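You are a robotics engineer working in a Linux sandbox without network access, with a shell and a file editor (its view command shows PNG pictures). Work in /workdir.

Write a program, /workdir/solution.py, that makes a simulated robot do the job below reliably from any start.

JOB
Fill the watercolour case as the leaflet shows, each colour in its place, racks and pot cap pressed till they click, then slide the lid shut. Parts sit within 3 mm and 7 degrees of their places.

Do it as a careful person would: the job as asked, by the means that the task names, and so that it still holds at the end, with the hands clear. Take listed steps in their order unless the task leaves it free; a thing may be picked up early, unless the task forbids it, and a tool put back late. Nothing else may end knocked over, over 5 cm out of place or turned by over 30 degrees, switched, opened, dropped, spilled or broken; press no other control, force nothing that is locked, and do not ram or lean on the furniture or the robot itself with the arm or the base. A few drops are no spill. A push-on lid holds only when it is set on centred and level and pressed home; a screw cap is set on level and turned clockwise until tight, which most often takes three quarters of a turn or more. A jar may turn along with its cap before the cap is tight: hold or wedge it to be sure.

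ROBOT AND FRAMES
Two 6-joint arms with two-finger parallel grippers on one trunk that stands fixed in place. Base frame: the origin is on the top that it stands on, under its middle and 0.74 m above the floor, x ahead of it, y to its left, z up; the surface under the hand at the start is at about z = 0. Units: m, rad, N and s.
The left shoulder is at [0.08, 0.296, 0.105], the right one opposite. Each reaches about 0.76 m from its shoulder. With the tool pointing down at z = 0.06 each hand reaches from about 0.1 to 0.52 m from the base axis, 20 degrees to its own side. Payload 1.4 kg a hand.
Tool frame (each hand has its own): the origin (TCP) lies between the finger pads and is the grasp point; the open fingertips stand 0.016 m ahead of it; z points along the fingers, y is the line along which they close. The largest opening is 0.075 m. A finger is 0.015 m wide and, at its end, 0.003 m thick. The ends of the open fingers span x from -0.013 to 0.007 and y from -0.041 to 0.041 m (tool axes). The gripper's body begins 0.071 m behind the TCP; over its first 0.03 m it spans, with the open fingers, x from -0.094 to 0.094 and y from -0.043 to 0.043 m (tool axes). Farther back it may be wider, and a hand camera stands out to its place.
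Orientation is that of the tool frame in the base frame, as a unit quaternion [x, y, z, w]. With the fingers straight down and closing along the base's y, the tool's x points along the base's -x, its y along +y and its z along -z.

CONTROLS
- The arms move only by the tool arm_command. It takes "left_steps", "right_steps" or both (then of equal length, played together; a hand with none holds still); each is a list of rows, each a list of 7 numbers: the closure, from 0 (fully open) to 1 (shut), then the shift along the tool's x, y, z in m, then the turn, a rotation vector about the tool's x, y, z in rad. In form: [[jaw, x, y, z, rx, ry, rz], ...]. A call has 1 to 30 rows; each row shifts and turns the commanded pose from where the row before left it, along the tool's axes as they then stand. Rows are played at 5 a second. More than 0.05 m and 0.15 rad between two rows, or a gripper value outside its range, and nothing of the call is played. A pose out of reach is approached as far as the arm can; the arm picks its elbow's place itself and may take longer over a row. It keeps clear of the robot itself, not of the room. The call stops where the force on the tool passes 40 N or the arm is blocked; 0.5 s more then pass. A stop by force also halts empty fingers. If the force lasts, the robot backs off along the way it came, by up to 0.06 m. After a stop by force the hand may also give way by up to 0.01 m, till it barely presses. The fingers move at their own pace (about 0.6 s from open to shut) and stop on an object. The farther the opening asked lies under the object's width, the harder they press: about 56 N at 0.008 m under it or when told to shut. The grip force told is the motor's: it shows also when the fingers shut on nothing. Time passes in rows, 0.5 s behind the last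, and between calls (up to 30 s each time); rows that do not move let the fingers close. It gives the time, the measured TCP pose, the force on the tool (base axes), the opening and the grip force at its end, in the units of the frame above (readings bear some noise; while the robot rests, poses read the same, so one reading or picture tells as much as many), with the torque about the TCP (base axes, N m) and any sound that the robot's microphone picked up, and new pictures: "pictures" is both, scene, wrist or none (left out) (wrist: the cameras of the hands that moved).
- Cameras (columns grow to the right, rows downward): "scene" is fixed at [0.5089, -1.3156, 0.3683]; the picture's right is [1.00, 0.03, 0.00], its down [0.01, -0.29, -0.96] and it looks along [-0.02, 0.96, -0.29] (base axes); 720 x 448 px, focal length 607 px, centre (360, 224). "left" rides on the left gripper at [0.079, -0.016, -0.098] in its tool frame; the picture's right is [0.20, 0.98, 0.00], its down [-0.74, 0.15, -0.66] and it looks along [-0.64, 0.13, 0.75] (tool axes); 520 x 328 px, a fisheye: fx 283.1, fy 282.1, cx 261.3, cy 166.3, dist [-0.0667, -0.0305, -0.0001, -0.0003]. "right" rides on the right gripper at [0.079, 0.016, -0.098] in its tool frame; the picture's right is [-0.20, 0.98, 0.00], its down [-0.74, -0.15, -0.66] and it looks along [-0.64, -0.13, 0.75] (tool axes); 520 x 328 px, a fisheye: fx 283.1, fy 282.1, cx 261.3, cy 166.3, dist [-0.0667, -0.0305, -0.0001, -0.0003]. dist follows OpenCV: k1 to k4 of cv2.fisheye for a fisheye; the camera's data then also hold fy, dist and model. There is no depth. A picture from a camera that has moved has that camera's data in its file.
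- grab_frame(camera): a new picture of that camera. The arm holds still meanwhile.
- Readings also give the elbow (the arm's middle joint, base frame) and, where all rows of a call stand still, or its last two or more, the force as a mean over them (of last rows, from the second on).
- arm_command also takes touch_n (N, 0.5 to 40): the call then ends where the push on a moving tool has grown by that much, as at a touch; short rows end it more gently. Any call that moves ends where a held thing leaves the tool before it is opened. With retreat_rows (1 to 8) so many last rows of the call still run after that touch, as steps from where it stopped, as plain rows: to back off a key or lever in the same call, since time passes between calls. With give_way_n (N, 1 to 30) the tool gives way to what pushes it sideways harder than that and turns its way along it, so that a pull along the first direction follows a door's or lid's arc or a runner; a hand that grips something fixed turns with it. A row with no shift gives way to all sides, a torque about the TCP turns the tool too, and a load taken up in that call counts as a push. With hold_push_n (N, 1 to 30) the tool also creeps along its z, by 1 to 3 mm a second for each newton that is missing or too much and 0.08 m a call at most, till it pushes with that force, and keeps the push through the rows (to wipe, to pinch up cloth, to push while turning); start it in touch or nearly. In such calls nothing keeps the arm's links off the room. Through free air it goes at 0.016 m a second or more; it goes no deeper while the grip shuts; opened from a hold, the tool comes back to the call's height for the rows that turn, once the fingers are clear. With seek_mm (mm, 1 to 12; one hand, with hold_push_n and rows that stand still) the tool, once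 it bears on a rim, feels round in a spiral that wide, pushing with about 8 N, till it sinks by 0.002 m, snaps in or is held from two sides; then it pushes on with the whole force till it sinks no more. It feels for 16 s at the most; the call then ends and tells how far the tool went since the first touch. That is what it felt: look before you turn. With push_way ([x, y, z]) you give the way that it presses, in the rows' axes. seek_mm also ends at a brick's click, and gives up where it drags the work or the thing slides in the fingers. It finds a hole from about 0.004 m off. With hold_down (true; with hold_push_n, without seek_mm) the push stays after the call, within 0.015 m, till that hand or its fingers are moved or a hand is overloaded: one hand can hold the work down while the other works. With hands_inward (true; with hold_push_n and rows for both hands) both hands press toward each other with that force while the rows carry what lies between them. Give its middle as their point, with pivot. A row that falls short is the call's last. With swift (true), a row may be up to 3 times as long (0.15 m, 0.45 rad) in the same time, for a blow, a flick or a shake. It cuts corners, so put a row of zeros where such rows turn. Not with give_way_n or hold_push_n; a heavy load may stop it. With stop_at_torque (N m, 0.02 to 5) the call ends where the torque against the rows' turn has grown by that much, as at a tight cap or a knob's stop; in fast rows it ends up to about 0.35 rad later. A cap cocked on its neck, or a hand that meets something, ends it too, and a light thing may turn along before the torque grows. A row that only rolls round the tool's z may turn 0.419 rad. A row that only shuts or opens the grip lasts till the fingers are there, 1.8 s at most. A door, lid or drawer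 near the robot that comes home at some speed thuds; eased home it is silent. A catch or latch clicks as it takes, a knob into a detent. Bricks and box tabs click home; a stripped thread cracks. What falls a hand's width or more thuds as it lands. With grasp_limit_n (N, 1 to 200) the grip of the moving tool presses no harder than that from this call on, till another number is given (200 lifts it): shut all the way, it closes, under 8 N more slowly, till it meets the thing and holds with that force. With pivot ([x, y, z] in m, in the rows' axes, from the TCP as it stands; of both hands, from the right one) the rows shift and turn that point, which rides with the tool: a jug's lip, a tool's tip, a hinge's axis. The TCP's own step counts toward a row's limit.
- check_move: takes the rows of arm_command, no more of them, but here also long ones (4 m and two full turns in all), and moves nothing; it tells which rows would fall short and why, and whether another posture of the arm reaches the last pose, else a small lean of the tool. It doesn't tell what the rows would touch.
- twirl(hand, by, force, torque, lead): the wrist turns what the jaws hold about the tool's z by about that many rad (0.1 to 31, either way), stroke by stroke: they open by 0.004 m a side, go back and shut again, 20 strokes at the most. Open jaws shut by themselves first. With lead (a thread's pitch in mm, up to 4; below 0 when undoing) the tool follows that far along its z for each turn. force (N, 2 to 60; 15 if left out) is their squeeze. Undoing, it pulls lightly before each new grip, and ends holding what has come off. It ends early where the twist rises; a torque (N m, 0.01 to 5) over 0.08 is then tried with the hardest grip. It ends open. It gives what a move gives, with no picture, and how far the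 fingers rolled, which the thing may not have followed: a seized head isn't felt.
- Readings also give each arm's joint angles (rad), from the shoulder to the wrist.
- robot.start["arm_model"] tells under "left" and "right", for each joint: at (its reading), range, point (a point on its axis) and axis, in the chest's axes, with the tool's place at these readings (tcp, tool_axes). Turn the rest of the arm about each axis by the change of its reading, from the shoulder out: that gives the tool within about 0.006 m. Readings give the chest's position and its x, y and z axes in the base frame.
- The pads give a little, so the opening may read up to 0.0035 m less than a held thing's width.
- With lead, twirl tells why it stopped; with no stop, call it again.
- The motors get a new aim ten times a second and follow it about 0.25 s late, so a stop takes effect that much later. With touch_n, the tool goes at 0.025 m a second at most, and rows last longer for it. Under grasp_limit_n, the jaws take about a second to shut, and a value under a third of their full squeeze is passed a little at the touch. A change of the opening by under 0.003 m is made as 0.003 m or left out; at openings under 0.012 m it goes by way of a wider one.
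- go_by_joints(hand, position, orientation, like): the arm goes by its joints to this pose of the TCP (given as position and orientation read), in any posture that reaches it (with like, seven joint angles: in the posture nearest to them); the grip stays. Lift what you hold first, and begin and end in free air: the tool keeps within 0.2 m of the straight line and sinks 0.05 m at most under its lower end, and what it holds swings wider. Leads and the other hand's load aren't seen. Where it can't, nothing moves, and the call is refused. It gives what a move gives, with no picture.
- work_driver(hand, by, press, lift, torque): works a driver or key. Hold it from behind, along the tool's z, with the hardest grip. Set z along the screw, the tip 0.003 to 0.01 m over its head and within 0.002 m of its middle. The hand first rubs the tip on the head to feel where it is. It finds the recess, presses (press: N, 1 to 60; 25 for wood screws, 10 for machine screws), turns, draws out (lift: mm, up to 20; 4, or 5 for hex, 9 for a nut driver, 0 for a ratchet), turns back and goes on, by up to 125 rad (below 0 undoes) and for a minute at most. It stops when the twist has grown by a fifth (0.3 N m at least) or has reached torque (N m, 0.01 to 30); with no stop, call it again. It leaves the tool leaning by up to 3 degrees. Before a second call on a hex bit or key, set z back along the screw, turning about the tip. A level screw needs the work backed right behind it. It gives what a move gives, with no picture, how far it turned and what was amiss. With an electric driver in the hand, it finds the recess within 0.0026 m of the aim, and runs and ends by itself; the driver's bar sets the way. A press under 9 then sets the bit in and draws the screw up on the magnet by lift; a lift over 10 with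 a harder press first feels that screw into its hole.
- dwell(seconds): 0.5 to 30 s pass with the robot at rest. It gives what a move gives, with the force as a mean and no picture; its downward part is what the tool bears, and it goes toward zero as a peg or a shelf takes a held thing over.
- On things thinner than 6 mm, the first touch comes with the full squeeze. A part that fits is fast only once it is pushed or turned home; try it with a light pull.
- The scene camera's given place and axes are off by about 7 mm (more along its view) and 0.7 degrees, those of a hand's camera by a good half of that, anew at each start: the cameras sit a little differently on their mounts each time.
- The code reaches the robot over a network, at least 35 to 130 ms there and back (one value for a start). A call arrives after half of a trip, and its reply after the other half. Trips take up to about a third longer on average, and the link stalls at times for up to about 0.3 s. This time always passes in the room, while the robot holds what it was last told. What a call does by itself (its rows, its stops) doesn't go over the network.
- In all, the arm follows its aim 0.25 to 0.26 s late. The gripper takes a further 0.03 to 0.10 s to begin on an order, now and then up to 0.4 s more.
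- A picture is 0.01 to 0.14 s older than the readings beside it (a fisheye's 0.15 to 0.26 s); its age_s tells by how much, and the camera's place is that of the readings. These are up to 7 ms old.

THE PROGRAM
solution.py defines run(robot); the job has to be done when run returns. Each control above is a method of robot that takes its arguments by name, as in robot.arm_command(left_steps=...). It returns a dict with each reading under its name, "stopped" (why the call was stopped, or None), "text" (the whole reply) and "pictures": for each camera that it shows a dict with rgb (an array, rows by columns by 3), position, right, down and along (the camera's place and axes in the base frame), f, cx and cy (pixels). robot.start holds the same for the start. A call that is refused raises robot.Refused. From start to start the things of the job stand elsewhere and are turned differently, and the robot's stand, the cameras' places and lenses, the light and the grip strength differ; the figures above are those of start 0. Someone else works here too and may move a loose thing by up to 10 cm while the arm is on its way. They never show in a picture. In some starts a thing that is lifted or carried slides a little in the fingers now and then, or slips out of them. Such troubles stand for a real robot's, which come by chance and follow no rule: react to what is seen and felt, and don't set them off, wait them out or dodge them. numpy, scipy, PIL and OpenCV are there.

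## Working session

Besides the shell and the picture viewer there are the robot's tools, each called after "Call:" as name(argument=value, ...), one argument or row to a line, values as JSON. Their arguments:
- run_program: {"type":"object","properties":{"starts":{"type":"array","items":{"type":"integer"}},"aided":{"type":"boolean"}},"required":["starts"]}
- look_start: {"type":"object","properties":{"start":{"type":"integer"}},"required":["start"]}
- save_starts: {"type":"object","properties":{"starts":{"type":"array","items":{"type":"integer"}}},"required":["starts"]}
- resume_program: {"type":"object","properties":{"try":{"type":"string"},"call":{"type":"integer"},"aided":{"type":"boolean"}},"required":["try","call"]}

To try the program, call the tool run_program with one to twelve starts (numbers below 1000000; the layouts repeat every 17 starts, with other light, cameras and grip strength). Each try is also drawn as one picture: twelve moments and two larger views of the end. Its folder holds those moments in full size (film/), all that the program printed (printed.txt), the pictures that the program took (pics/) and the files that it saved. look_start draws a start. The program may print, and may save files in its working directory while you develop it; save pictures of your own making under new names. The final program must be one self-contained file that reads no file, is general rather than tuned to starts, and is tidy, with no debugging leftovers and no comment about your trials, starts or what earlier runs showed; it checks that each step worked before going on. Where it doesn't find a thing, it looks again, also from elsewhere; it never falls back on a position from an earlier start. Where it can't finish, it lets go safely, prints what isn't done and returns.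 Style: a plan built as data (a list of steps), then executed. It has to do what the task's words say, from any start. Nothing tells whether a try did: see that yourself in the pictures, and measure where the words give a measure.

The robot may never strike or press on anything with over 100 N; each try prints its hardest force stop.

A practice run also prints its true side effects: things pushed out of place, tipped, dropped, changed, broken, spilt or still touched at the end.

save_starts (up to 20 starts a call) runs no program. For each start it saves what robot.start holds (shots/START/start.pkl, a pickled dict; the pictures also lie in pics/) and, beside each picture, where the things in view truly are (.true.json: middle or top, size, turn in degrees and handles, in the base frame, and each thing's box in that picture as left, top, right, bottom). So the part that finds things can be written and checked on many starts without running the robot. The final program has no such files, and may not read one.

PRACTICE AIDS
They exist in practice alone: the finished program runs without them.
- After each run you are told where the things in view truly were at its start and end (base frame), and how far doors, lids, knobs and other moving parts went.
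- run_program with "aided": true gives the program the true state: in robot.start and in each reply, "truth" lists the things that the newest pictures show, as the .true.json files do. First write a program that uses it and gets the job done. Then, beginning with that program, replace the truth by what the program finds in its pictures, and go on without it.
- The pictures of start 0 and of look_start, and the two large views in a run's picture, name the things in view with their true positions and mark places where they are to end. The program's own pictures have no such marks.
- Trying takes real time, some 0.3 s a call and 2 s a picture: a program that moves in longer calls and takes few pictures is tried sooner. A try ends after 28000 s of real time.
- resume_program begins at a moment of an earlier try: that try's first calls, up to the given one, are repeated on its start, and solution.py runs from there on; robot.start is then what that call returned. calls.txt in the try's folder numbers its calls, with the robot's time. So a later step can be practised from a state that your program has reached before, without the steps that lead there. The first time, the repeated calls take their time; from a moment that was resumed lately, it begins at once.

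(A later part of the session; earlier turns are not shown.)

```bash
cd /workdir && cat src/k_handler.py
```

```text
# ---------------------------------------------------------------- handling things on the bench

GRIP_FORCES = {"pan": 56, "rack": 56, "well": 20, "pot": 20, "cap": 20, "brush": 25, "lid": 56, "case": 56, "board": 56}
HELD_DOUBT = np.diag([0.001, 0.0007, 0.0005, 0.01, 0.015, 0.01]) ** 2
SLIP_DOUBT = np.diag([0.0025, 0.001, 0.004, 0.02, 0.15, 0.02]) ** 2
CASE_DOUBT = (0.003, 0.003, 0.003, 0.01, 0.01, 0.02)
NO_FORCE = np.zeros(3)


def close_fit(view, kind, wire, T, doubt, reaches, **options):
    """A fit in one close picture."""
    noise = depth_noise(view, kind, T)
    found = fit(view, wire, T, doubt + noise, reaches, paint_at(view, kind, T), **options)
    found.T = nudge(T, doubt @ np.linalg.solve(doubt + noise, between(T, found.T)))
    return found


def way_up(view, kind, T, hidden):
    """The pose of a hollow part that stands on one end, overturned if a picture shows that it is the other end."""
    mouth = ring(kind.mouth, 2 * kind.half[2] / MM, BRIGHT) * (1, 1, 1, -1, -1, -1, 1)
    found = fit(view, lambda eye, up: mouth, T if T[2, 2] > 0 else T @ kind.overturn, [0.0003] * 3 + [0.005] * 3, (2,), hidden=hidden)
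    open_above = (T[2, 2] > 0) != (kind is CAP_KIND)
    note("  mouth %.2f" % found.score, found.count, open_above)
    return T @ kind.overturn if found.count > 24 and (found.score < 0.33 if open_above else found.score > 0.55) else T


class Handler:
    """Finds, takes, puts down and drags things, with one arm at a time while the other is parked."""

    def __init__(self, robot):
        self.robot, self.arms = robot, [Arm(robot, "left"), Arm(robot, "right")]
        self.room, self.busy = None, self.arms[0]
        self.hands = []     # the arms that are near enough to the bench to be of use
        self.home = None    # where the board with the lid stood

    def use(self, arm):
        if self.busy is not arm:
            self.room.travel(self.busy, self.room.parked(self.busy))
            self.busy = arm

    def go(self, arm, tool):
        """Travel to a pose of the tool and take a picture there."""
        self.use(arm)
        self.room.travel(arm, arm.reach(tool[None])[0], still=2)
        return self.room.look(arm)

    def draw_back(self, arm):
        arm.glide(hover(arm.tool, 0.015), hover(arm.tool), still=2)
        return self.room.look(arm)

    def look_round(self, arm, point, views):
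        """A picture of a point from another side than the views have it from; None if the arm has no such pose."""
        room = self.room
        tools = pose(point) @ rot_z(heading(point - arm.root)) @ SLANTS @ shift(z=-0.085)
        rays = unit(apply(tools, arm.mount[:3, 3]) - point)
        apart = np.min([np.full(len(rays), 0.5)] + [norm(rays - unit(view.eye - point)) for view in views], 0)
        q = inverse(arm.root, tools)
        able = (arm.slack(q) > 0.05) & (rays[:, 2] > 0.6)
        able[able] = room.clearance(arm, q[able], arm.gap) > 0.012
        worths = apart + 0.8 * rays[:, 2] - 0.06 * np.abs(q - arm.q).max(1) - 0.4 * room.behind_walls(point + 0.15 * rays, point + 0.003 * UP)
        return self.go(arm, tools[able][worths[able].argmax()]) if able.any() else None

    def aligned(self, views):
        """Views of the case, shifted so that they agree on its place."""
        views = [copy(view) for view in views]
        for view, case in zip(views, [self.spot_case(view, 0.014) for view in views]):
            view.T = self.room.case.T @ inv(case) @ view.T
        return views

    def viewer(self, point):
        """The arm that is best placed to look at a point."""
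        return min(self.hands, key=lambda arm: abs(norm(point - arm.root) - 0.3) - 0.15 * (arm is self.busy))

    def look_closely(self, points):
        """Views of each of some points from two sides."""
        views = []
        for point in points:
            arm, own = self.viewer(point), []
            for _ in range(2):
                own += filter(None, [self.look_round(arm, point, own)])
            views += own
        return views

    def survey(self):
        """Find the bench with the scene camera, then all that is on it with the hands' cameras."""
        view = View(self.robot.grab_frame(camera="scene")["pictures"]["scene"])
        view.balance(grey_gain(view.rgb, ~view.blocked))
        view.blocked |= view.cover_balls(np.vstack([arm.balls() for arm in self.arms] + [MAST_BALLS]))
        for arm in self.arms:
            arm.sync()
        bench = find_bench(view)
        if bench is None:
            for arm in self.arms:
                arm.follow([moved(arm, arm.q, 0.06 * UP)])
            raise Trouble("the leaflet and the boards were not found")
        room = self.room = Room(self.arms, bench)
        points = bench_points(room)

        def away(arm):
            return norm(arm.root[:2] - apply(bench, (-0.25, 0, 0))[:2])

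        main, second = sorted(self.arms, key=away)
        self.busy, hands = second, [main, second][:1 + (away(second) < 0.6)]
        self.use(main)
        views = scan(room, main, points, 5, (0, FULL_GAP, 0.03))
        if second in hands:
            self.use(second)
            own, others = (norm(points[:, :2] - arm.root[:2]) for arm in (second, main))
            views += scan(room, second, points[own < np.clip(others + 0.15, 0.35, away(second) + 0.05)], 14, (0, FULL_GAP, 0.03))
        calibrate(room, views)
        find_parts(room, views, points)
        idle = room.other(self.busy)
        room.travel(idle, room.parked(idle))
        self.hands, self.home = hands, room.boards[1].T

    def search(self, middle=None):
        """Look anew at all that lies round a point, or on the whole table, and closely at what isn't clear."""
        room, views, case_views = self.room, [], []

        def within(points, radius):
            return norm(points[..., :2] - (points if middle is None else middle)[..., :2]) < radius

        points = bench_points(room, whole=True)
        points = points[within(points, 0.24)]
        reaches = np.array([norm(points[:, :2] - arm.root[:2]) - 0.12 * (arm is self.busy) for arm in self.hands])
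        for arm in sorted(self.hands, key=lambda arm: arm is not self.busy):
            own = points[reaches.argmin(0) == self.hands.index(arm)]
            if len(own) > 8:
                self.use(arm)
                views += scan(room, arm, own, 3)
        if within(room.case.middle, 0.17):
            room.put_case(relocate(room, room.case, views))
        for board in room.boards:
            if board.drags and within(board.middle, 0.17):
                board.T = relocate(room, board, views)
        if within(room.case.middle, 0.22):
            case_views = self.aligned(self.look_closely(apply(room.case.T, MM * np.array([[-60, 0, 25], [55, 0, 25]]))))
        held = [arm.held for arm in self.arms]
        known = [part for part in room.parts if part.seat is not None or part in held or not within(part.middle, 0.17)]
        room.lost += [part for part in room.parts if part not in known]
        room.parts = list(known)
        find_parts(room, views, points, case_views, 0.35)
        note("search", len(views), "views; found", [(p.colour or p.kind.name, round(p.score, 2)) for p in room.parts[len(known):]], len(room.parts))
        unclear = [part for part in room.parts[len(known):] if part.score < 0.65]
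        room.lost = [part for part in room.lost if not part.among([other for other in room.parts if other not in unclear])]
        unclear += [part for part in room.lost if within(part.middle, 0.17) and not part.among(room.parts, False)][-3:]
        if unclear:
            views += self.look_closely([part.middle for part in unclear if not room.case.covers(part)])
            room.parts = known
            find_parts(room, views, points, case_views)
            note("  again", [(p.colour or p.kind.name, round(p.score, 2)) for p in room.parts if p.seat is None], len(room.parts))

    def recover(self, everywhere):
        """After a trouble: get the hand clear, look anew round it or everywhere, and put down what it holds."""
        room, arm = self.room, self.busy
        if not self.hands:
            return
        if not arm.synced:
            arm.sync()
        part, middle = arm.held, arm.tool[:3, 3]
        room.mishaps.append(arm.tool)
        if part is not None and (part.seat is not None or arm.empty):
            arm.held = None
            room.parts = [other for other in room.parts if other is not part or part.seat is not None]
        if arm.held is None and arm.gap > arm.opening + 0.002:
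            arm.grip(min(arm.gap + 0.01, FULL_GAP))
        way = room.way_out(arm, arm.q, np.clip(0.09 - middle[2], 0.01, 0.06))
        arm.follow([moved(arm, arm.q, share * way) for share in np.linspace(0.2, 1, 5)], 0.012)
        self.search(None if everywhere else middle)
        for arm in self.hands:
            if arm.held is not None:
                self.put_away(arm)

    def spot(self, part, view, reach=0.01, height=0.0015):
        """Fit a thing that should lie at rest in a picture; height is the doubt in that."""
        kind, room = part.kind, self.room
        if part is room.case:
            return self.spot_case(view)
        if kind is not LID_KIND and room.behind_walls(apply(part.T, kind.rim), view.eye).mean() > 0.8:
            note("spot: hidden")
            return part.T
        view = view.without([apply(other.T, other.kind.corners) for other in room.parts
                             if other is not part and other.seat is not None and other.kind is PAN_KIND])
        size, height = kind.half.max(), max(height, 0.003 * ramp(unit(view.eye - part.middle)[2], 0.5, 0.2))
        T = sweep(view, kind.wire, part.T, reach, 0 if kind.round and part.T[2, 2] > 0.9 else reach / 3 / size / DEG, size)
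        guesses = [T]
        for grow in (0.003, -0.003) * (reach > 0.005 and part.seat is None):
            rest = room.settled(kind, levelled(T), grow)
            if all(norm(between(guess, rest)[3:]) > 0.08 for guess in guesses):
                guesses.append(rest)
        fits = [close_fit(view, kind, kind.wire, guess, np.diag([0.003, 0.003, height, lean, lean, 0.05]) ** 2, (6, 4, 2.5),
                          hidden=None if kind is LID_KIND else room.behind_walls)
                for guess in guesses for lean in [0.004 + 0.1 * norm(between(guess, levelled(guess))[3:])]]
        found = max(fits, key=lambda found: found.score + 0.03 * (found is fits[0]))
        note("spot", kind.name, part.colour, ["%.2f" % f.score for f in fits], between(part.T, found.T), "tilt %.0f" % (tilt_of(found.T) / DEG))
        if found.score < (0.4 if reach > 0.005 else 0.22):
            room.phantoms.append((kind, part.middle))
            raise Trouble(f"the {kind.name} is not where it was")
        if found.score > 0.35:
            part.T = found.T
        if kind.mouth and reach > 0.005 and abs(part.T[2, 2]) > 0.9 and unit(view.eye - part.middle)[2] > 0.6:
            part.T = way_up(view, kind, part.T, room.behind_walls)
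        if kind is PAN_KIND and reach > 0.005 and part.T[2, 2] > 0.7 and (tone := top_tone(view, kind, part.T)) is not None:
            part.paints.append(tone)
            room.name_paints()
            likeliest = min(PAINTS, key=lambda name: unlike(tone, PAINTS[name]))
            note("  colour", part.colour, likeliest, "%.1f" % unlike(tone, PAINTS[likeliest]), tone)
            if part.colour != likeliest and (part.colour is None or unlike(tone, PAINTS[part.colour]) > 15):
                room.phantoms.append((kind, part.middle))
                raise Trouble(f"the pan is not {part.colour}")
        return part.T

    def spot_held(self, arm, view):
        """Fit the held part in a picture; it counts as having slipped only if that fits clearly better."""
        kind, T, turn = arm.held.kind, view.tool @ arm.hold, both_parts(view.tool)
        wire = kind.wire if T[2, 3] > MM * CASE_HEIGHT else kind.upper_wire
        fits = [close_fit(view, kind, wire, T, turn @ doubt @ turn.T, reaches, hidden=self.room.behind_walls,
                          blocked=view.off_lens if kind is PAN_KIND else None)
                for doubt, reaches in ((HELD_DOUBT, (5, 3, 2)), (SLIP_DOUBT, (6, 4, 3, 2)), (SLIP_DOUBT, (20, 12, 8, 5, 3, 2)))]
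        found = max(fits, key=lambda found: found.score + 0.06 * (found is fits[0]))
        note("held", ["%.2f" % f.score for f in fits], found.count, between(arm.hold, inv(view.tool) @ found.T), "gap %.1f" % (arm.gap / MM))
        if arm.empty:
            raise Trouble(f"the {kind.name} slipped out of the fingers")
        if found.score > 0.3:
            arm.hold = inv(view.tool) @ found.T
        arm.held.T = view.tool @ arm.hold

    def spot_case(self, view, reach=0.01):
        """The case's pose as a picture has it, if that is within reach of the last one."""
        room = self.room
        racks = [part for part in room.parts if part.kind is RACK_KIND and part.seat is not None]
        view = view.without([apply(part.T, part.kind.corners) for part in room.parts
                             if part not in racks and (part.kind is not LID_KIND or part.seat is not None)])

        def wire(eye, up):
            tops = np.vstack([RACK_TOP[:0]] + [RACK_TOP + np.r_[rack.seat[:3, 3], 0, 0, 0, 0] for rack in racks])
            return np.vstack([case_wire(eye), tops[~behind(tops[:, :3], eye, CASE_WALLS)]])

        fits = [fit(view, wire, T, CASE_DOUBT, (6, 4, 2.5))
                for T in (room.case.T, sweep(view, wire, room.case.T, reach, 300 * reach, 0.1))]
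        found = fits[fits[1].score > fits[0].score + 0.03]
        note("case %.2f n %d" % (found.score, found.count), between(room.case.T, found.T))
        if found.score < 0.45 or norm((found.T - room.case.T)[:2, 3]) > reach + 0.005:
            raise Trouble("the case is not where it was")
        room.put_case(found.T)
        return found.T

    def feel(self, arm, part, grasp):
        """Touch the ground on both sides of a small part, which tells its height better than pictures; False if it can't."""
        room, tips = self.room, np.vstack([TIP + (0, side * (grasp.opening / 2 + 0.001), 0) for side in (1, -1)])
        if part.kind in LARGE_KINDS:
            return False

        def heights(tool):
            return np.array([(apply(tool, tips)[:, 2] - room.support(apply(tool, tips), grow)).min() for grow in (0.003, -0.003)])

        wanted, rest = part.T @ shift(y=-0.01 * grasp.by_rim) @ grasp.T, room.settled(part.kind, levelled(part.T))
        error = part.middle[2] - apply(rest, part.kind.middle)[2]
        if abs(error) > 0.012 or heights(wanted)[1] - error > 0.016:
            return False
        floor = shift(z=error - heights(wanted)[1]) @ wanted
        arm.glide(hover(wanted, 0.012), shift(z=0.006) @ floor, still=2)
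        step = np.clip(14 * arm.give(UP), 0.003, 0.014)
        for depth in np.arange(step - 0.006, step + 0.0075, step):
            before = apply(arm.tool, PAD)[2]
            arm.glide(shift(z=-depth) @ floor, still=2)
            if before - apply(arm.tool, PAD)[2] < 0.7 * step:
                break
        felt = min(heights(arm.tool), key=lambda height: abs(height - error))
        note("feel: seen %.1f felt" % (error / MM), heights(arm.tool) / MM, arm.force, "step %.0f depth %.0f" % (step / MM, depth / MM))
        if abs(felt - error) > 0.007 and abs(felt) > 0.004:
            return False
        ray = unit(part.middle - apply(hover(wanted), arm.mount[:3, 3]))
        way = ray * ray[2] + 0.12 * UP
        part.T = pose((felt - error) * way / way[2]) @ part.T
        return True

    def approach(self, part, move):
        """Bring the open hand over a thing and look at it; False if the move then turns out not to suit."""
        arm, room, colour = move.arm, self.room, part.colour
        equal = inv(part.T) @ move.start
        part.T, arm.opening = move.start, move.grasp.opening
        if part.seat is not None:
            part.seat = part.seat @ equal
        view = self.go(arm, hover(part.T @ move.grasp.T))
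        if part.kind is not BOARD_KIND:
            self.spot(part, view, 0.016 if part.kind.round else 0.01, 0.004)
        if part.kind in LARGE_KINDS:
            return norm(between(move.start, part.T)[3:]) < 0.22
        rim = apply(room.case.T, CASE_RIM + MM * CASE_HEIGHT * UP)
        if norm(rim - part.middle).min() < 0.1 and view.sees(view.project(rim)).mean() > 0.3:
            self.spot_case(view)
        seen = shift(z=apply(move.start, part.kind.middle)[2] - part.middle[2]) @ part.T
        gap = room.clearance(arm, arm.reach((seen @ move.grasp.T)[None]), arm.opening, None, room.boxes([part]))[0]
        if gap > -0.0015 and part.colour == colour and norm(between(move.start, seen)[3:]) < 0.22:
            return True
        note("replan gap %.1f" % (gap / MM), between(move.start, seen))
        part.T = seen
        return False

    def descend(self, part, move):
        """Lower the open fingers to a thing that they have approached, and look at it from there."""
        arm, grasp = move.arm, move.grasp
        felt = self.feel(arm, part, grasp)
        if not felt:
            arm.glide(hover(part.T @ grasp.T, 0.015), part.T @ grasp.T, still=2)
        if part.kind not in (CASE_KIND, BOARD_KIND, BRUSH_KIND):
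            self.spot(part, self.room.look(arm), 0.01 if grasp.by_rim else 0.004, 0.0004 if felt else 0.0015)

    def seize(self, part, move):
        """Shut the fingers across a thing; gives its pose in the tool frame."""
        arm, grasp, kind = move.arm, move.grasp, part.kind
        self.descend(part, move)
        wanted, allowed = part.T @ grasp.T, np.array([0.002, 0.003, 0.001]) * (3 if kind in LARGE_KINDS else 1.5 if kind.round else 1)
        for attempt in range(5):
            miss = np.abs(arm.miss(wanted))
            note("miss", arm.miss(wanted) / MM)
            if np.any(miss > allowed):
                arm.glide(*[hover(wanted, 0.01 + miss[2])] * int(attempt > 0 or miss[2] > 0.008), wanted, pace=0.008, still=2)
            if arm.settle(wanted, allowed * (1 + attempt / 3)):
                break
        else:
            raise Trouble(f"the hand did not get to the {kind.name}")
        arm.grip(0, grasp_limit_n=GRIP_FORCES[kind.name])
        miss = arm.miss(wanted)
        note("gap %.1f" % (arm.gap / MM), arm.reply[arm.name + "_grip_force"], miss / MM)
        if not -0.005 < arm.gap - grasp.width < 0.003:
            self.room.phantoms.append((kind, part.middle))
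            raise Trouble(f"the {kind.name} was not gripped")
        return pose(-miss * (1, 0, 1)) @ inv(grasp.shut)

    def pinch(self, part, move):
        """Hook a cup by its near rim, tip it till its wall lies along the fingers and shut them; gives its pose in the tool frame."""
        arm, grasp, kind = move.arm, move.grasp, part.kind
        tall, tilt, end = 2 * kind.half[2], tilt_of(grasp.T @ DOWN), yaw_of(grasp.shut @ DOWN)
        self.descend(part, move)

        def tool(back, height):
            return part.T @ astride(kind, back, height, tilt, arm.opening, end)

        def creep(goal, way):
            """Slide the lower fingertip over the ground till it is so far back from where the wall was; gives how far it is."""
            for back in goal + way * np.arange(0, 0.01, 0.0015):
                arm.glide(tool(back, -0.003), pace=0.003, forces=(-1.2 * UP,), still=2)
                back = -arm.miss(tool(0, 0)) @ (tool(0, 0)[:3, :3].T @ part.T[:3, 1])
                note("creep %.1f %.1f" % (goal / MM, back / MM), arm.miss(tool(0, 0)) @ (tool(0, 0)[:3, :3].T @ part.T[:3, :3]) / MM, "gap %.1f" % (arm.gap / MM), truth(kind.name))
                if way * (goal - back) < 0.001:
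                    break
            return back

        arm.glide(tool(0.005, 0.007), pace=0.006, still=2)
        arm.settle(tool(0.005, 0.007), (0.0012, 0.003, 0.003))
        arm.glide(tool(0.005, -0.002), pace=0.004, forces=(NO_FORCE, -UP))
        creep(0, -1)
        arm.opening = (tall - 0.003) * np.sin(tilt) + 0.0025
        start = creep(-0.003, -1)
        creep(start + 0.3 * tall, 1)
        arm.opening -= 0.0035
        creep(start + 0.56 * tall, 1)
        arm.grip(0, grasp_limit_n=GRIP_FORCES[kind.name])
        note("pinch gap %.1f" % (arm.gap / MM), truth(kind.name))
        return inv(grasp.shut)

    def take(self, part, move):
        arm = move.arm
        arm.hold, arm.held, arm.grasp = (self.pinch if move.grasp.by_rim else self.seize)(part, move), part, move.grasp
        self.room.carried.append(part)
        arm.glide(hover(arm.tool), pace=0.02, still=2)
        if arm.empty:
            raise Trouble(f"the {part.kind.name} did not come along")

    def let_go(self, arm, opening):
        arm.push(NO_FORCE, still=1)
        arm.held.T, arm.held = arm.tool @ arm.hold, None
        arm.grip(opening)

    def put(self, part, move):
        arm = move.arm
        self.spot_held(arm, self.go(arm, hover(move.end @ inv(arm.hold))))
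        wanted = move.end @ inv(arm.hold)
        arm.glide(hover(wanted, 0.012), shift(z=0.002) @ wanted, still=0)
        arm.glide(shift(z=-0.003) @ wanted, pace=0.003, forces=(NO_FORCE, -1.5 * UP))
        note("put", between(wanted, arm.tool))
        if part.kind is CAP_KIND and abs(move.end[2, 2]) < 0.5:
            self.roll_over(arm)
        self.let_go(arm, move.grasp.opening)
        part.T = self.room.settled(part.kind, levelled(part.T))
        self.spot(part, self.draw_back(arm), 0.014)

    def roll_over(self, arm):
        """Let a cap that stands on its edge turn in a light grip, till it is bound to fall on its open end."""
        cap = arm.tool @ arm.hold
        way = -unit(cap[:3, 2] * (1, 1, 0))
        arm.grip(0, grasp_limit_n=5)
        arm.glide(pose(0.018 * way - 0.004 * UP) @ arm.tool, pace=0.004, forces=(-3 * UP, 2 * way - 3 * UP), still=2)
        arm.hold = inv(arm.tool) @ pose(cap[:3, 3] + 0.017 * way)

    def put_away(self, arm):
        """Stand what an arm holds on a free place."""
        move = first_move(self.room, [arm], arm.held, None)
        if move is None:
            raise Trouble(f"there is no place to put the {arm.held.kind.name}")
        note("== put away", "tilt %.0f" % (tilt_of(move.end @ inv(arm.hold) @ DOWN) / DEG), "lean %.0f" % (tilt_of(move.end) / DEG))
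        self.put(arm.held, move)

    def slide(self, part, path, pull):
        """Take hold of the case, its lid or a board and slide it as far along a path as an arm can, against a friction of pull N."""
        move, path = farthest_move(self.room, self.hands, part, path)
        note("== slide", part.kind.name, move.arm.name, len(path))
        self.approach(part, move)
        arm, hold = move.arm, self.seize(part, move)
        tools = (path @ inv(path[0]) @ arm.tool @ hold if part.kind is LID_KIND else path) @ inv(hold)
        arm.glide(*tools[1:], forces=pull * unit(np.diff(apply(tools, PAD), axis=0) * (1, 1, 0)))
        note("slid", between(tools[-1], arm.tool), arm.force)
        arm.push(NO_FORCE, still=1)
        arm.grip(move.grasp.opening)
        return arm.tool @ hold

    def drag(self, drag):
        """Press the shut fingers on a thing and draw it along."""
        arm, part, room = drag.arm, drag.part, self.room
        tip, before = fingertip(drag.tool), part.T
        spot = apply(inv(before) @ drag.tool, tip)
        note("== drag", part.colour or part.kind.name, "gain %.1f" % drag.gain, spot / MM, drag.way / MM, "tilt %.0f" % (tilt_of(drag.tool @ DOWN) / DEG))
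        arm.opening, part.drags = 0, part.drags + 1
        self.spot(part, self.go(arm, hover(drag.tool)), height=0.004)
        touch = pose(apply(part.T, spot) - apply(before, spot)) @ drag.tool
        press = -(3 + 0.6 * part.kind.weight) * UP
        pull = press + 0.5 * (part.kind.weight - press[2]) * unit(drag.way)
        arm.glide(hover(touch, 0.012), shift(z=0.002) @ touch, pace=0.008, still=0)
        arm.glide(shift(z=-0.002) @ touch, pace=0.002, forces=(NO_FORCE, press), point=tip)
        start = apply(arm.tool, tip)
        note("touch", between(touch, arm.tool), arm.force)
        arm.glide(pose(drag.way - 0.002 * UP) @ touch, pace=0.008, forces=(pull,), point=tip)
        way = (apply(arm.tool, tip) - start) * (1, 1, 0)
        note("drawn", way / MM, between(pose(drag.way) @ touch, arm.tool), arm.force)
        arm.push(NO_FORCE, still=1)
        part.T = room.settled(part.kind, levelled(dragged(part, start, way)))
        self.spot(part, self.draw_back(arm), 0.018, 0.004)

    def make_room(self, for_board):
        """Drag the case by a wall to where the lid can be slid in, if need be out of the board's way; gives the arms that can do that."""
        room = self.room
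        toward = unit(min(((arm.root - self.home[:3, 3]) * (1, 1, 0) for arm in self.hands), key=norm))
        swept = [(pose(way * toward) @ self.home, *BOARD_KIND.boxes[0]) for way in (0, 0.1)]

        def cost_of(places):
            in_the_way = ramp(room.plan_gap(places, CASE_RIM, swept), 0.01, -0.03)
            return np.min([entry_costs(arm, places) for arm in self.hands], 0) + 8 * in_the_way * for_board

        def fitters(place, spare=0):
            arm = min(self.hands, key=lambda arm: entry_costs(arm, place))
            return [arm] if lid_fits(room, arm, place, spare) else []

        for _ in range(6):
            path = case_path(room, cost_of, fitters)
            if path is None:
                return fitters(room.case.T)
            room.put_case(self.slide(room.case, path, 5.5))
            self.spot_case(self.draw_back(self.busy))
        raise Trouble("the case would not go where it is wanted")

    def move_board(self, board, path):
        """Slide the lid's board by a brush rest, and look where it and the lid have got to."""
        board.drags += 1
        before, board.T = board.T, level(self.slide(board, path, 3.5))
        for part in self.room.parts:
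            if part.seat is None and Part(BOARD_KIND, before).covers(part):
                part.T = board.T @ inv(before) @ part.T
            elif part.seat is None and Part(BOARD_KIND, before).covers(part, 0.025):
                part.T = self.room.settled(part.kind, levelled(part.T))
        self.draw_back(self.busy)
        self.search(board.middle)
        note("BOARD", between(self.home, board.T))

    def bring_nearer(self, part):
        """Drag a part, or the board under or in front of it, to where it is easier to take; False if that can't be done."""
        room, board, kind = self.room, self.room.boards[1], part.kind

        def cost_of(poses):
            return remoteness(room, self.hands, kind, poses)

        def by_board():
            if board.drags > 2 or not board.covers(part, 0.04) or cost_of(part.T) < 2:
                return False
            if kind is not LID_KIND:
                self.make_room(True)
            path = board_path(room, board, lambda poses: cost_of(poses @ inv(board.T) @ part.T))
            if path is not None:
                self.move_board(board, path)
            return path is not None

        def by_fingertip():
            if part.drags > 4 or kind in (WELL_KIND, POT_KIND) and part.T[2, 2] > 0.7 or kind is BRUSH_KIND or room.case.covers(part):
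                return False
            drag = best_drag(room, self.hands, part, lambda poses: cost_of(poses) + 0.8 * uneven(room, kind, poses) * (kind is not LID_KIND))
            if drag is not None:
                self.drag(drag)
            return drag is not None

        return by_board() or by_fingertip() if kind is LID_KIND else by_fingertip() or by_board()
```

```bash
cd /workdir && cat src/l_worker.py src/m_plan.py
```

```text
# ---------------------------------------------------------------- the steps of the job

NUDGE_HEIGHT = 0.030
# For a part in its seat: the least share of its edges that show, and how far beside and over the seat it may seem, in mm.
SEATED = {"pan": (0.4, 2, 3.2), "rack": (0.65, 1.5, 2.5), "well": (0.75, 1.6, 2.5), "pot": (0.5, 1.6, 2.5),
          "cap": (0.4, 2.2, 4), "brush": (0.3, 5, 8)}


@dataclass
class Step:
    name: str
    action: object          # the Worker's method that does the step
    kind: Kind = None
    way: object = None      # the Worker's method that leads the part in
    seat: tuple = None      # in the case, in mm
    rim: float = 0.0        # how far over the seat the edge lies that the part has to pass, in mm
    colour: str = None

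    @property
    def T(self):
        return pose(MM * np.array(self.seat))


def entries(step):
    """The ways to lead a pan into its seat with one corner first, each as poses in the case, and their worth.

    The tilted part comes down beside its place till it touches, sweeps level till its low corner
    meets the seat's corner, and sinks. The last pose is the one that the corner then has.
    """
    half, dip = step.kind.half, min(step.rim + 0.3, 3.8)
    ways, worths = [], []
    for x, y, offset in zip(*combinations((1, -1), (1, -1), (-7.5, -5, -2.5))):
        corner, side = half * (x, y, 0), unit(np.array([x, y, 0]))
        drop = 0.54 * MM * dip * np.cross(UP, corner / half ** 2)
        stations = ((offset, 22, 1), (offset, 4, 1), (offset, -dip - 2, 1), (2, -dip - 2, 1), (7, -dip - 3.5, 1),
                    (5.5, -dip - 5.5, 1), (1, -dip - 5, 0), (0, -dip, 1))
        ways.append([step.T @ pose(corner + MM * (a * side + (step.rim + z) * UP)) @ rot(lean * drop) @ pose(-corner)
                     for a, z, lean in stations])
        worths.append(-0.0008 * offset)
    return np.array(ways), np.array(worths)


class Worker(Handler):
    def __init__(self, robot):
        super().__init__(robot)
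        self.done = {}      # by the name of each step that is done, the part that it seated
        self.due = 0        # how many clicks should have been heard
        self.misfits = []   # the steps whose part seemed to sit well and yet didn't click

    @property
    def clicks(self):
        return sum(arm.clicks for arm in self.arms)

    def look_over(self, step):
        self.survey()

    def part_for(self, step):
        """The loose part that a step needs; a pan whose paint doesn't show will do till that is seen."""
        for last_look in (False, True):
            parts = [part for part in self.room.parts if part.kind is step.kind and part.seat is None and part.colour in (step.colour, None)]
            if parts:
                return min(parts, key=lambda part: norm(part.middle - self.room.case.middle) if part.colour == step.colour else 2 - part.score)
            if last_look:
                raise Trouble(f"the {step.name} was not found")
            self.search()

    def install(self, step):
        """Bring a part to its seat, by way of drags and regrasps where needed."""
        room = self.room
        self.press_home()
        for _ in range(12):
            part, seat, fitters = self.part_for(step), None, self.hands
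            if part.colour == step.colour:
                if part.kind is LID_KIND:
                    fitters = self.make_room(room.boards[1].drags > 0 or remoteness(room, self.hands, LID_KIND, part.T) > AWKWARD)
                    if not fitters:
                        raise Trouble("there is no room for the lid")
                elif step.name not in self.misfits and (seat := self.seat_under(part, step)) is not None:
                    return self.fix(part, seat)
                seat = room.case.T @ step.T
            move = first_move(room, self.hands, part, seat, fitters)
            if (move is None or move.cost > AWKWARD + 2.5 * (part.kind.round + move.grasp.by_rim)) and self.bring_nearer(part):
                continue
            if move is None:
                room.phantoms.append((part.kind, part.middle))
                room.parts.remove(part)
                raise Trouble(f"the {step.name} is out of reach")
            note("==", step.name, move.arm.name, move.last, "cost %.1f r %.2f" % (move.cost, norm(part.middle - move.arm.root * (1, 1, 0))),
                 "tilt %.0f>%.0f" % (tilt_of(move.start @ move.grasp.T @ DOWN) / DEG, tilt_of(move.end @ move.grasp.shut @ DOWN) / DEG),
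                 "w %.0f c %.1f" % (move.grasp.width / MM, move.grasp.cost))
            if not self.approach(part, move):
                continue
            self.take(part, move)
            if move.last:
                return self.insert(move.arm, step, inv(seat) @ move.end)
            if move.grasp.by_rim:
                self.put_away(move.arm)
            else:
                self.put(part, move)
        raise Trouble(f"the {step.name} could not be brought home")

    def seat_under(self, part, step):
        """Of a step's equal seats, the one that a part is seen to sit in already; None if it lies elsewhere."""
        found = inv(self.room.case.T) @ part.T
        seat = min(step.T @ part.kind.symmetry, key=lambda seat: norm(between(seat, found)[3:]))
        off = between(seat, found)
        near = norm(off[:3]) < 0.008 and norm(off[3:]) < 0.5
        return seat if near and self.confirm(self.viewer(part.middle), part, seat, []) else None

    def fix(self, part, seat):
        part.seat = seat
        self.room.put_case(self.room.case.T)
        self.due += part.kind in CLICKING_KINDS
        return part

    def insert(self, arm, step, equal):
        """Lead a held part into its seat, turned by one of its symmetries."""
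        room, part = self.room, arm.held
        step.way(self, arm, step, equal, self.go(arm, hover(room.case.T @ step.T @ equal @ inv(arm.hold))))
        views = [self.draw_back(arm)]
        if part.kind is LID_KIND:
            return part
        if self.confirm(arm, part, step.T @ equal, views):
            return self.fix(part, step.T @ equal)
        room.parts.remove(part)
        raise Trouble(f"the {step.name} is not to be seen in its seat")

    def confirm(self, arm, part, seat, views):
        """Look from more and more sides till a part is seen to sit in a seat, nudging a round one; False if it doesn't sit."""
        least, beside, over = SEATED[part.kind.name]
        for nudges_left in (2, 1, 0):
            for _ in range(4 - len(views)):
                views += filter(None, [self.look_round(arm, part.middle, views)])
                score, off = self.seen_off(part.kind, seat, self.aligned(views))
                if len(views) > 1 and score > least and norm(off[:2]) < MM * beside and off[2] < MM * over:
                    return True
            if not (nudges_left and part.kind.round and score > 0.3 and 0.001 < norm(off[:2]) < 0.009 and self.nudge(arm, part, seat, off)):
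                return False
            views = [self.room.look(arm)]

    def seen_off(self, kind, seat, views):
        """How well aligned views show a part's top about in a seat, and how far off it they show it."""
        wanted = self.room.case.T @ seat
        rows, shifts, scores = [np.diag([0.3, 0.3, 0.1])], [np.zeros(3)], []
        for view in views:
            found = fit(view, kind.upper_wire, wanted, (0.003, 0.003, 0.0002, 0.005, 0.005, 0.03), (10, 7, 4, 3, 2),
                        paint_at(view, kind, wanted), hidden=self.room.behind_walls)
            if found.count >= 12:
                ray = apply(wanted, kind.middle + kind.half * UP) - view.eye
                rows.append(found.score * np.c_[np.eye(2), -ray[:2] / ray[2]])
                shifts.append(found.score * (found.T - wanted)[:2, 3])
                scores.append(found.score)
        off = np.linalg.lstsq(np.vstack(rows), np.concatenate(shifts), rcond=None)[0]
        note("SITS", kind.name, np.round(scores, 2).tolist(), off / MM, truth(kind.name, apply(seat, kind.middle) / MM))
        return np.mean(scores or 0), off

    def nudge(self, arm, part, seat, off):
        """Push a round part that leans out of its seat back in with the shut fingers; False if there is no room for them."""
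        room, side, way = self.room, unit(off * (1, 1, 0)), norm(off[:2]) + 0.007
        point = apply(room.case.T, np.r_[seat[:2, 3], NUDGE_HEIGHT]) + (part.kind.half[0] + way) * side
        tools = np.vstack(rot_z(heading(side) + np.pi / 2 + HALF_TURN)[:, None] @ rot_y(FROM_ABOVE * DEG) @ DOWN)
        tools = pose(point) @ tools @ pose(-fingertip(tools))
        costs = tool_costs(room, arm, tools, 0, room.boxes([part]))
        note("== nudge", off / MM, "cost %.1f" % costs.min())
        if not np.isfinite(costs.min()):
            return False
        arm.opening, start = 0, inv(room.case.T) @ tools[costs.argmin()]
        start = self.spot_case(self.go(arm, hover(room.case.T @ start))) @ start
        arm.glide(hover(start, 0.02), start, pace=0.008)
        arm.glide(pose(-way * side) @ start, pace=0.004)
        note("nudged", between(pose(-way * side) @ start, arm.tool), arm.force)
        arm.glide(start, hover(start), still=2)
        return True

    def seated_off(self, arm, step, equal, case):
        """By a picture, the nudge from a seat to the held part."""
        view = self.room.look(arm)
        self.spot_held(arm, view)
        with suppress(Trouble):
            case = self.spot_case(view, 0.003)
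        off = between(np.eye(4), inv(case @ step.T) @ view.tool @ arm.hold @ inv(equal))
        note("OFF", off, arm.force, truth(step.kind.name, np.array(step.seat) + step.kind.middle / MM))
        return off

    def corner_in(self, arm, step, equal, view):
        """Draw a rack's low corner over the floor till it catches in the corner of its shallow recess, and lay the rack flat."""
        y = -np.sign(step.seat[1])
        for attempt, x in enumerate((1, -1) * 3):
            self.spot_held(arm, view)
            case = self.spot_case(view)
            seat, corner = case @ step.T, step.kind.half * (x, y, 0)

            def lead(station, lean, *forces, **options):
                """Bring the corner to a station, in mm toward the recess's corner, with forces that way."""
                T = pose(corner + MM * np.multiply(station, (x, y, 1))) @ rot(lean * DEG * np.array([-8 * y, 4 * x, 0])) @ pose(-corner)
                arm.glide(seat @ T @ equal @ inv(arm.hold), point=apply(arm.hold @ inv(equal), corner),
                          forces=np.multiply(forces or [NO_FORCE], (x, y, 1)) @ seat[:3, :3].T, **options)

            lead((-5, -7, 24), 1, still=0)
            lead((-5, -7, 6), 1, still=0)
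            lead((-5, -7, 0), 1, NO_FORCE, (0, 0, -1), pace=0.003)
            lead((1, -6, 0), 1, (0.85, 0, -1), pace=0.002, still=0)
            lead((1, 1, 0), 1, (0.85, 0.85, -1), pace=0.002)
            lead((0.5, 0.5, 0), 0, (0.25, 0.25, -1.4), pace=0.004, still=2)
            if np.abs(self.seated_off(arm, step, equal, case)[:2]).max() < 0.0013 + 0.0004 * attempt:
                return self.let_go(arm, arm.grasp.width + 0.011)
            view = self.draw_back(arm)
        raise Trouble(f"the {step.name} would not go in")

    def tilt_in(self, arm, step, equal, view):
        """Lead a pan into its cell with one corner first."""
        room, part, tried = self.room, arm.held, np.zeros(12)
        for attempt in range(4):
            self.spot_held(arm, view)
            case = self.spot_case(view)
            ways, worths = entries(step)
            ways = case @ ways @ equal @ inv(arm.hold)
            load = np.c_[apply(arm.hold, part.kind.rim), np.zeros(len(part.kind.rim))]
            boxes = [box for box in room.boxes([part]) if (box[0][2, 3] + MM * box[2][2]) > MM * (step.seat[2] + step.rim + 1.5)]
            q = inverse(arm.root, ways)
            gaps = [room.clearance(arm, q[:, [0, 1, 2, -1]], arm.gap, None, boxes).min(1) + 0.002,
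                    room.low_gap(placed(ways[:, :3], load), boxes).min(1) - 0.0015]
            gaps = np.where(arm.slack(q).min(1) > 0.01, np.min(gaps, 0), -1)
            best = (np.minimum(gaps, 0.004) + 0.1 * gaps + worths - 0.0015 * tried).argmax()
            note("ways", best, "%.1f" % (gaps[best] / MM))
            if gaps[best] < -0.002:
                break
            way = ways[best, :-1]
            tried[best - best % 3:][:3] += 1
            arm.glide(*way[:2], still=0)
            arm.glide(way[2], pace=0.006)
            arm.glide(*shift(z=between(way[2], arm.tool)[2] + 0.0003) @ way[3:5], pace=0.005)
            arm.glide(*way[5:], pace=0.008, still=2)
            off = self.seated_off(arm, step, equal, case)
            if norm(off[:2]) < (0.0035 if off[2] < 0.0025 else 0.002) and off[2] < 0.004 + 0.001 * attempt:
                return self.let_go(arm, arm.grasp.width + 0.011)
            view = self.draw_back(arm)
        raise Trouble(f"the {step.name} would not go in")

    def nudge_in(self, arm, step, equal, view):
        """Set a round part down a little beside its seat, where it tips in, and sweep it home with one finger."""
        room, opening = self.room, arm.grasp.width + 0.008
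        self.spot_held(arm, view)
        case = self.spot_case(view)
        tool = case @ step.T @ equal @ arm.grasp.shut
        bottom = tool @ arm.hold
        lowest = np.r_[bottom[:2, 3], apply(bottom, step.kind.rim)[:, 2].min()]
        down = pose(apply(case @ step.T, MM * step.rim * UP) - lowest) @ tool
        level_with = shift(z=apply(case, NUDGE_HEIGHT * UP)[2] - apply(down, TIP)[:, 2].min()) @ down
        aside, past = {WELL_KIND: (0.003, 0.0105), POT_KIND: (0.003, 0.0085), CAP_KIND: (0.0022, 0.0085)}[step.kind]
        sweeps = np.array([[pose(a * sign * tool[:3, 1]) @ T for a, T in ((-aside, down), (-aside, level_with), (past, level_with))]
                           for sign in (1, -1)])
        boxes = room.boxes([arm.held] + [part for part in room.parts if part.kind is HOLDERS.get(step.kind)])
        gaps = room.clearance(arm, inverse(arm.root, sweeps), opening, None, boxes).min(1)
        note("sweeps", gaps / MM)
        down, start, end = sweeps[gaps.argmax()]
        bias = 0.0018 * unit((down[:3, 3] - arm.root) * (1, 1, 0))     # the hand draws in as it bears down
        arm.glide(*(pose(MM * (z * UP + x * case[:3, 0])) @ down for x, z in ((-4, 32), (-3, 20))), pace=0.008, still=0)
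        for attempt in range(4):
            arm.glide(pose(bias + 0.008 * UP) @ down, pose(bias - 0.003 * UP) @ down, pace=0.008, still=2)
            miss = (apply(down, PAD) - apply(arm.tool, PAD)) * (1, 1, 0)
            note("down", between(down, arm.tool), miss / MM)
            if norm(miss) < 0.4 * aside + 0.0003 * (attempt + 1):
                break
            bias += 0.8 * miss
        self.let_go(arm, opening)
        note("open", truth(step.kind.name, np.array(step.seat) + step.kind.middle / MM))
        arm.glide(start, end, shift(z=0.003) @ level_with, pace=0.005)

    def lay_in(self, arm, step, equal, view):
        """Lower the brush past the end wall, line it up in its forks, push it up to that wall and lay it down."""
        forks = MM * np.array([[-69, 0, 0], [68, 0, 0]])
        self.spot_held(arm, view)
        seat = self.spot_case(view) @ step.T

        def tools(*stations):
            return [seat @ shift(MM * x, 0, MM * z) @ equal @ inv(arm.hold) for x, z in stations]

        arm.glide(*tools((10, 33), (10, 15)), still=2)
        for attempt in range(8):
            seat = self.spot_case(self.room.look(arm)) @ step.T
            arm.glide(*tools((6, 12), (3, 7), (0, 3)), pace=0.006, still=2)
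            off = apply(inv(seat) @ arm.tool @ arm.hold @ inv(equal), forks) - forks
            note("lay", off.ravel() / MM, truth("brush", step.seat), arm.force)
            if np.abs(off[:, 1]).max() < 0.0015 + 0.0002 * attempt:
                break
            arm.glide(shift(z=0.01) @ arm.tool, still=2)
        else:
            raise Trouble("the brush would not line up with its forks")
        arm.glide(*tools((-12, 3), (-11, 0)), pace=0.006)
        self.let_go(arm, arm.grasp.width + 0.008)

    def press(self, part):
        """Press on a seated part with the shut fingers, harder and harder, till it clicks."""
        room, options, clicks = self.room, [], self.clicks
        point = apply(part.T, MM * np.array([CELL_PITCH / 2 * (part.kind is RACK_KIND), 0, 0]))
        point[2] = room.support(point[None], 0.004)[0]
        for arm in self.hands:
            tools = pose(point) @ rot_z(heading(point - arm.root)) @ SLANTS
            tools = tools @ pose(-fingertip(tools))
            costs = tool_costs(room, arm, shift(z=0.003) @ tools, 0, room.furniture())
            options.append((costs.min() + 0.5 * (arm is not self.busy), arm, inv(room.case.T) @ tools[costs.argmin()]))
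        _, arm, touch = min(options, key=lambda option: option[0])
        arm.opening = 0
        touch = self.spot_case(self.go(arm, hover(room.case.T @ touch))) @ touch
        arm.glide(hover(touch, 0.012), shift(z=-0.001) @ touch)
        for force in (6, 12, 17, 22, 28):
            if self.clicks <= clicks:
                arm.push(-force * UP, pace=0.01, still=2)
                note("press", force, between(touch, arm.tool), arm.force, arm.reply.get("heard"))
        arm.push(NO_FORCE, pace=0.01)
        arm.glide(hover(touch), still=2)
        note("PRESSED", truth(part.kind.name, apply(part.seat, part.kind.middle) / MM))

    def press_home(self):
        """Press the racks and the cap, the nearest first, while a click is due; False if it doesn't come."""
        parts = [part for part in self.room.parts if part.kind in CLICKING_KINDS and part.seat is not None]
        for part in sorted(parts, key=lambda part: norm(part.middle - self.busy.tool[:3, 3])):
            if self.clicks < self.due:
                self.press(part)
        heard, self.due = self.clicks >= self.due, min(self.clicks, self.due)
        return heard

    def click(self, step):
        """Press the part that was put in last; without a click it has to be put in anew."""
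        if not self.press_home():
            name, part = self.done.popitem()
            part.seat = None
            self.misfits.append(name)
            raise Trouble("there was no click")

    def thread_in(self, arm, step, equal, view):
        """Feel one corner of the lid into its groove, swing the other in after it, and slide the lid half way."""
        room, lid = self.room, arm.held

        def tool_at(*station):
            return case @ lid_at(*station) @ inv(hold)

        def lead(*stations, forces=(NO_FORCE,), **options):
            """Lead the lid through stations with forces in the case's axes; gives where its corner is, as lid_at counts."""
            arm.glide(*(tool_at(*station) for station in stations), point=apply(hold, LID_CORNER), forces=forces @ case[:3, :3].T, **options)
            corner = apply(inv(case) @ arm.tool @ hold, LID_CORNER) / MM - GROOVE[0] * UP
            note("lead", np.array(stations[-1][:3]), corner, truth("lid"), arm.force)
            return corner

        for _ in range(4):
            self.spot_held(arm, view)
            case, hold = room.case.T, arm.hold @ inv(equal)
            arm.glide(hover(tool_at(20)), pace=0.025, still=2)
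            case = self.spot_case(room.look(arm))
            lead((116, LID[1], 22), pace=0.025, still=0)
            on_walls = lead((116, LID[1], 2, 0, 0, -2), forces=(NO_FORCE, -UP), pace=0.008, still=2)
            case = case @ shift(z=MM * (on_walls[2] + GROOVE[0] - CASE_HEIGHT))
            lead((116, LID[1], 18), (140, 56, 18, 8, 1))
            beside, bias = np.array([117, 60, 4.5, 8, 0.5]), np.zeros(5)
            for _ in range(4):
                miss = beside[:3] - lead(beside + bias + (4, -6, 6, 0, 0), beside + bias, pace=0.006)
                if np.abs(miss).max() < 1.2:
                    break
                bias[:3] += miss
            lead(bias + (117, 65, 4.5, 8, 0.5), forces=(NO_FORCE, (0, 1.5, 0)), pace=0.003)
            lead(bias + (117, 66, -2, 8, 0.5), forces=((0, 1.5, 0), (0, 1.5, -1.2)), pace=0.001)
            lead(bias + (117, 69, 0, 3, 0.5), forces=((0, 1.5, -1),), pace=0.002)
            lead(bias + (114, 69, 0, 0, 0.3), forces=((0, 1, -0.5),), pace=0.001)
            x, y, z = lead(bias + (104, 69, 0, -1, 0.3), forces=((0, 1, -0.5),), pace=0.001)
            if x < 112 and abs(z) < 3:
                stations = [(ahead, y - 1, z + 0.5) for ahead in range(80, -41, -20)]
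                able = arm.slack(inverse(arm.root, np.array([hover(tool_at(*station)) for station in stations]))) > 0.03
                x, y, z = lead(*stations[:max(1, np.cumprod(able).sum())], pace=0.01)
                rise = lead((x, y, z + 8), pace=0.004, still=2)[2] - lead((x, y, z - 2), pace=0.004, still=2)[2]
                note("RISE %.1f" % rise)
                if rise < 5:
                    lid.seat = lid_at(x) @ equal
                    return self.let_go(arm, arm.grasp.opening)
            lead((140, y - 2, z + 1), pace=0.008)
            view = self.draw_back(arm)
        raise Trouble("the lid would not enter its grooves")

    def spot_lid(self, lid):
        """By a picture, the lid's pose in the case, which it may have pushed along."""
        room = self.room
        view = self.look_round(self.busy, lid.middle, []) or room.look(self.busy)

        def filled_case(eye, up):
            return np.vstack([case_wire(eye)] + [part.seated_wire(eye) for part in room.parts if part.kind in (WELL_KIND, CAP_KIND)])

        case, found = (fit(view, wire, sweep(view, wire, T, (0.14, 0.012), 4, 0.1), CASE_DOUBT, (6, 4, 2.5))
                       for T, wire in ((room.case.T, filled_case), (lid.T, lid_wire)))
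        seen = inv(case.T) @ found.T
        note("LID", between(LID_SHUT, seen), truth("lid"), "%.2f %.2f" % (case.score, found.score))
        if min(case.score, found.score) < 0.48 or abs(seen[1, 3]) > 0.005 or seen[0, 3] < LID_SHUT[0, 3] - 0.007:
            raise Trouble("the lid is not to be seen in its grooves")
        lid.seat = shift(seen[0, 3] - LID_SHUT[0, 3]) @ LID_SHUT @ rot_z(np.round(yaw_of(seen) / np.pi) * np.pi)
        room.put_case(case.T)

    def shut(self, step):
        """Slide the lid along its grooves till a picture shows it home."""
        room = self.room
        lid = next(part for part in room.parts if part.kind is LID_KIND)
        for attempt in range(5):
            self.spot_lid(lid)
            short = lid.seat[0, 3] - LID_SHUT[0, 3]
            if short < 0.0005 * attempt:
                return lid
            path = shift(-np.linspace(0, short + 0.008, 3 + int(short / 0.012))) @ lid.seat
            lid.T = self.slide(lid, room.case.T @ path, 1.5)
            self.busy.glide(hover(self.busy.tool, 0.015), hover(self.busy.tool))
        raise Trouble("the lid would not shut")

    def tidy(self, step):
        """Slide the lid's board back to where it stood, if it was drawn up."""
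        board = self.room.boards[1]
        while board.drags and np.abs(between(board.T, self.home) / (0.022, 0.022, 1, 1, 1, 0.25)).max() > 1:
            if board.drags > 9:
                raise Trouble("the board could not be put back")
            self.move_board(board, slide(board.T, self.home))

    def rest(self, step):
        for arm in sorted(self.hands, key=lambda arm: arm is not self.busy):
            self.room.travel(arm, self.room.parked(arm))

    def give_up(self):
        """Put down what is held, if need be on what lies under it, and take the hands away."""
        with suppress(Exception):
            self.recover(everywhere=False)
        for arm in self.hands:
            if arm.held is not None:
                points = apply(arm.tool @ arm.hold, arm.held.kind.rim)
                with suppress(Exception):
                    arm.glide(shift(z=(self.room.support(points, 0) - points[:, 2]).max()) @ arm.tool, still=2)
                with suppress(Exception):
                    self.let_go(arm, arm.grasp.opening)
                    self.draw_back(arm)
        with suppress(Exception):
            self.rest(None)


# ---------------------------------------------------------------- the job, in the leaflet's order

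PLAN = [
    Step("look over the bench", Worker.look_over),
    Step("warm rack", Worker.install, RACK_KIND, Worker.corner_in, (*RACK_SEATS[0], 11), 2),
    Step("click the warm rack", Worker.click),
    Step("cool rack", Worker.install, RACK_KIND, Worker.corner_in, (*RACK_SEATS[1], 11), 2),
    Step("click the cool rack", Worker.click),
    *(Step(f"{colour} pan", Worker.install, PAN_KIND, Worker.tilt_in,
           (RACK_SEATS[k // 5][0] + CELL_PITCH * (k % 5 - 2), RACK_SEATS[k // 5][1], 14), 7, colour)
      for k, colour in enumerate(PAINTS)),
    Step("inner well", Worker.install, WELL_KIND, Worker.nudge_in, (*WELL_SEATS[0], 12.4), 6),
    Step("outer well", Worker.install, WELL_KIND, Worker.nudge_in, (*WELL_SEATS[1], 12.4), 6),
    Step("pot", Worker.install, POT_KIND, Worker.nudge_in, (*POT_SEAT, 12.4), 6),
    Step("pot cap", Worker.install, CAP_KIND, Worker.nudge_in, (*POT_SEAT, 30.4), 6),
    Step("click the pot cap", Worker.click),
    Step("brush", Worker.install, BRUSH_KIND, Worker.lay_in, (-41.3, 0, 31), 4),
    Step("lid", Worker.install, LID_KIND, Worker.thread_in, (CASE_LENGTH + LID[0], 0, CASE_HEIGHT)),
    Step("shut the lid", Worker.shut),
    Step("put the board back", Worker.tidy),
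    Step("take the hands away", Worker.rest),
]
TRIES = 12


def work(worker):
    """Do the first step that isn't done, over and over, till none is left or one has failed too often."""
    failures, troubled = Counter(), False
    while (steps := [step for step in PLAN if step.name not in worker.done]) and failures[steps[0].name] < TRIES:
        step = steps[0]
        try:
            if troubled:
                worker.recover(everywhere=failures[step.name] % 3 == 2)
            note("STEP", step.name, None if troubled else checkpoint(worker, "s%d" % PLAN.index(step)))
            worker.done[step.name], troubled = step.action(worker, step), False
        except Exception as trouble:
            note("EXC", "" if isinstance(trouble, Trouble) else traceback.format_exc(limit=-3))
            print(f"{step.name}: {trouble}")
            note("TROUBLE", step.name, trouble, checkpoint(worker, "t%d" % sum(failures.values())))
            failures[step.name] += 1
            troubled = True
    return steps


def run(robot):
    worker = Worker(robot)
    left = work(worker)
    if left:
        worker.give_up()
    print("Not done: " + ", ".join(step.name for step in left) if left else "The case is filled and shut.")
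```

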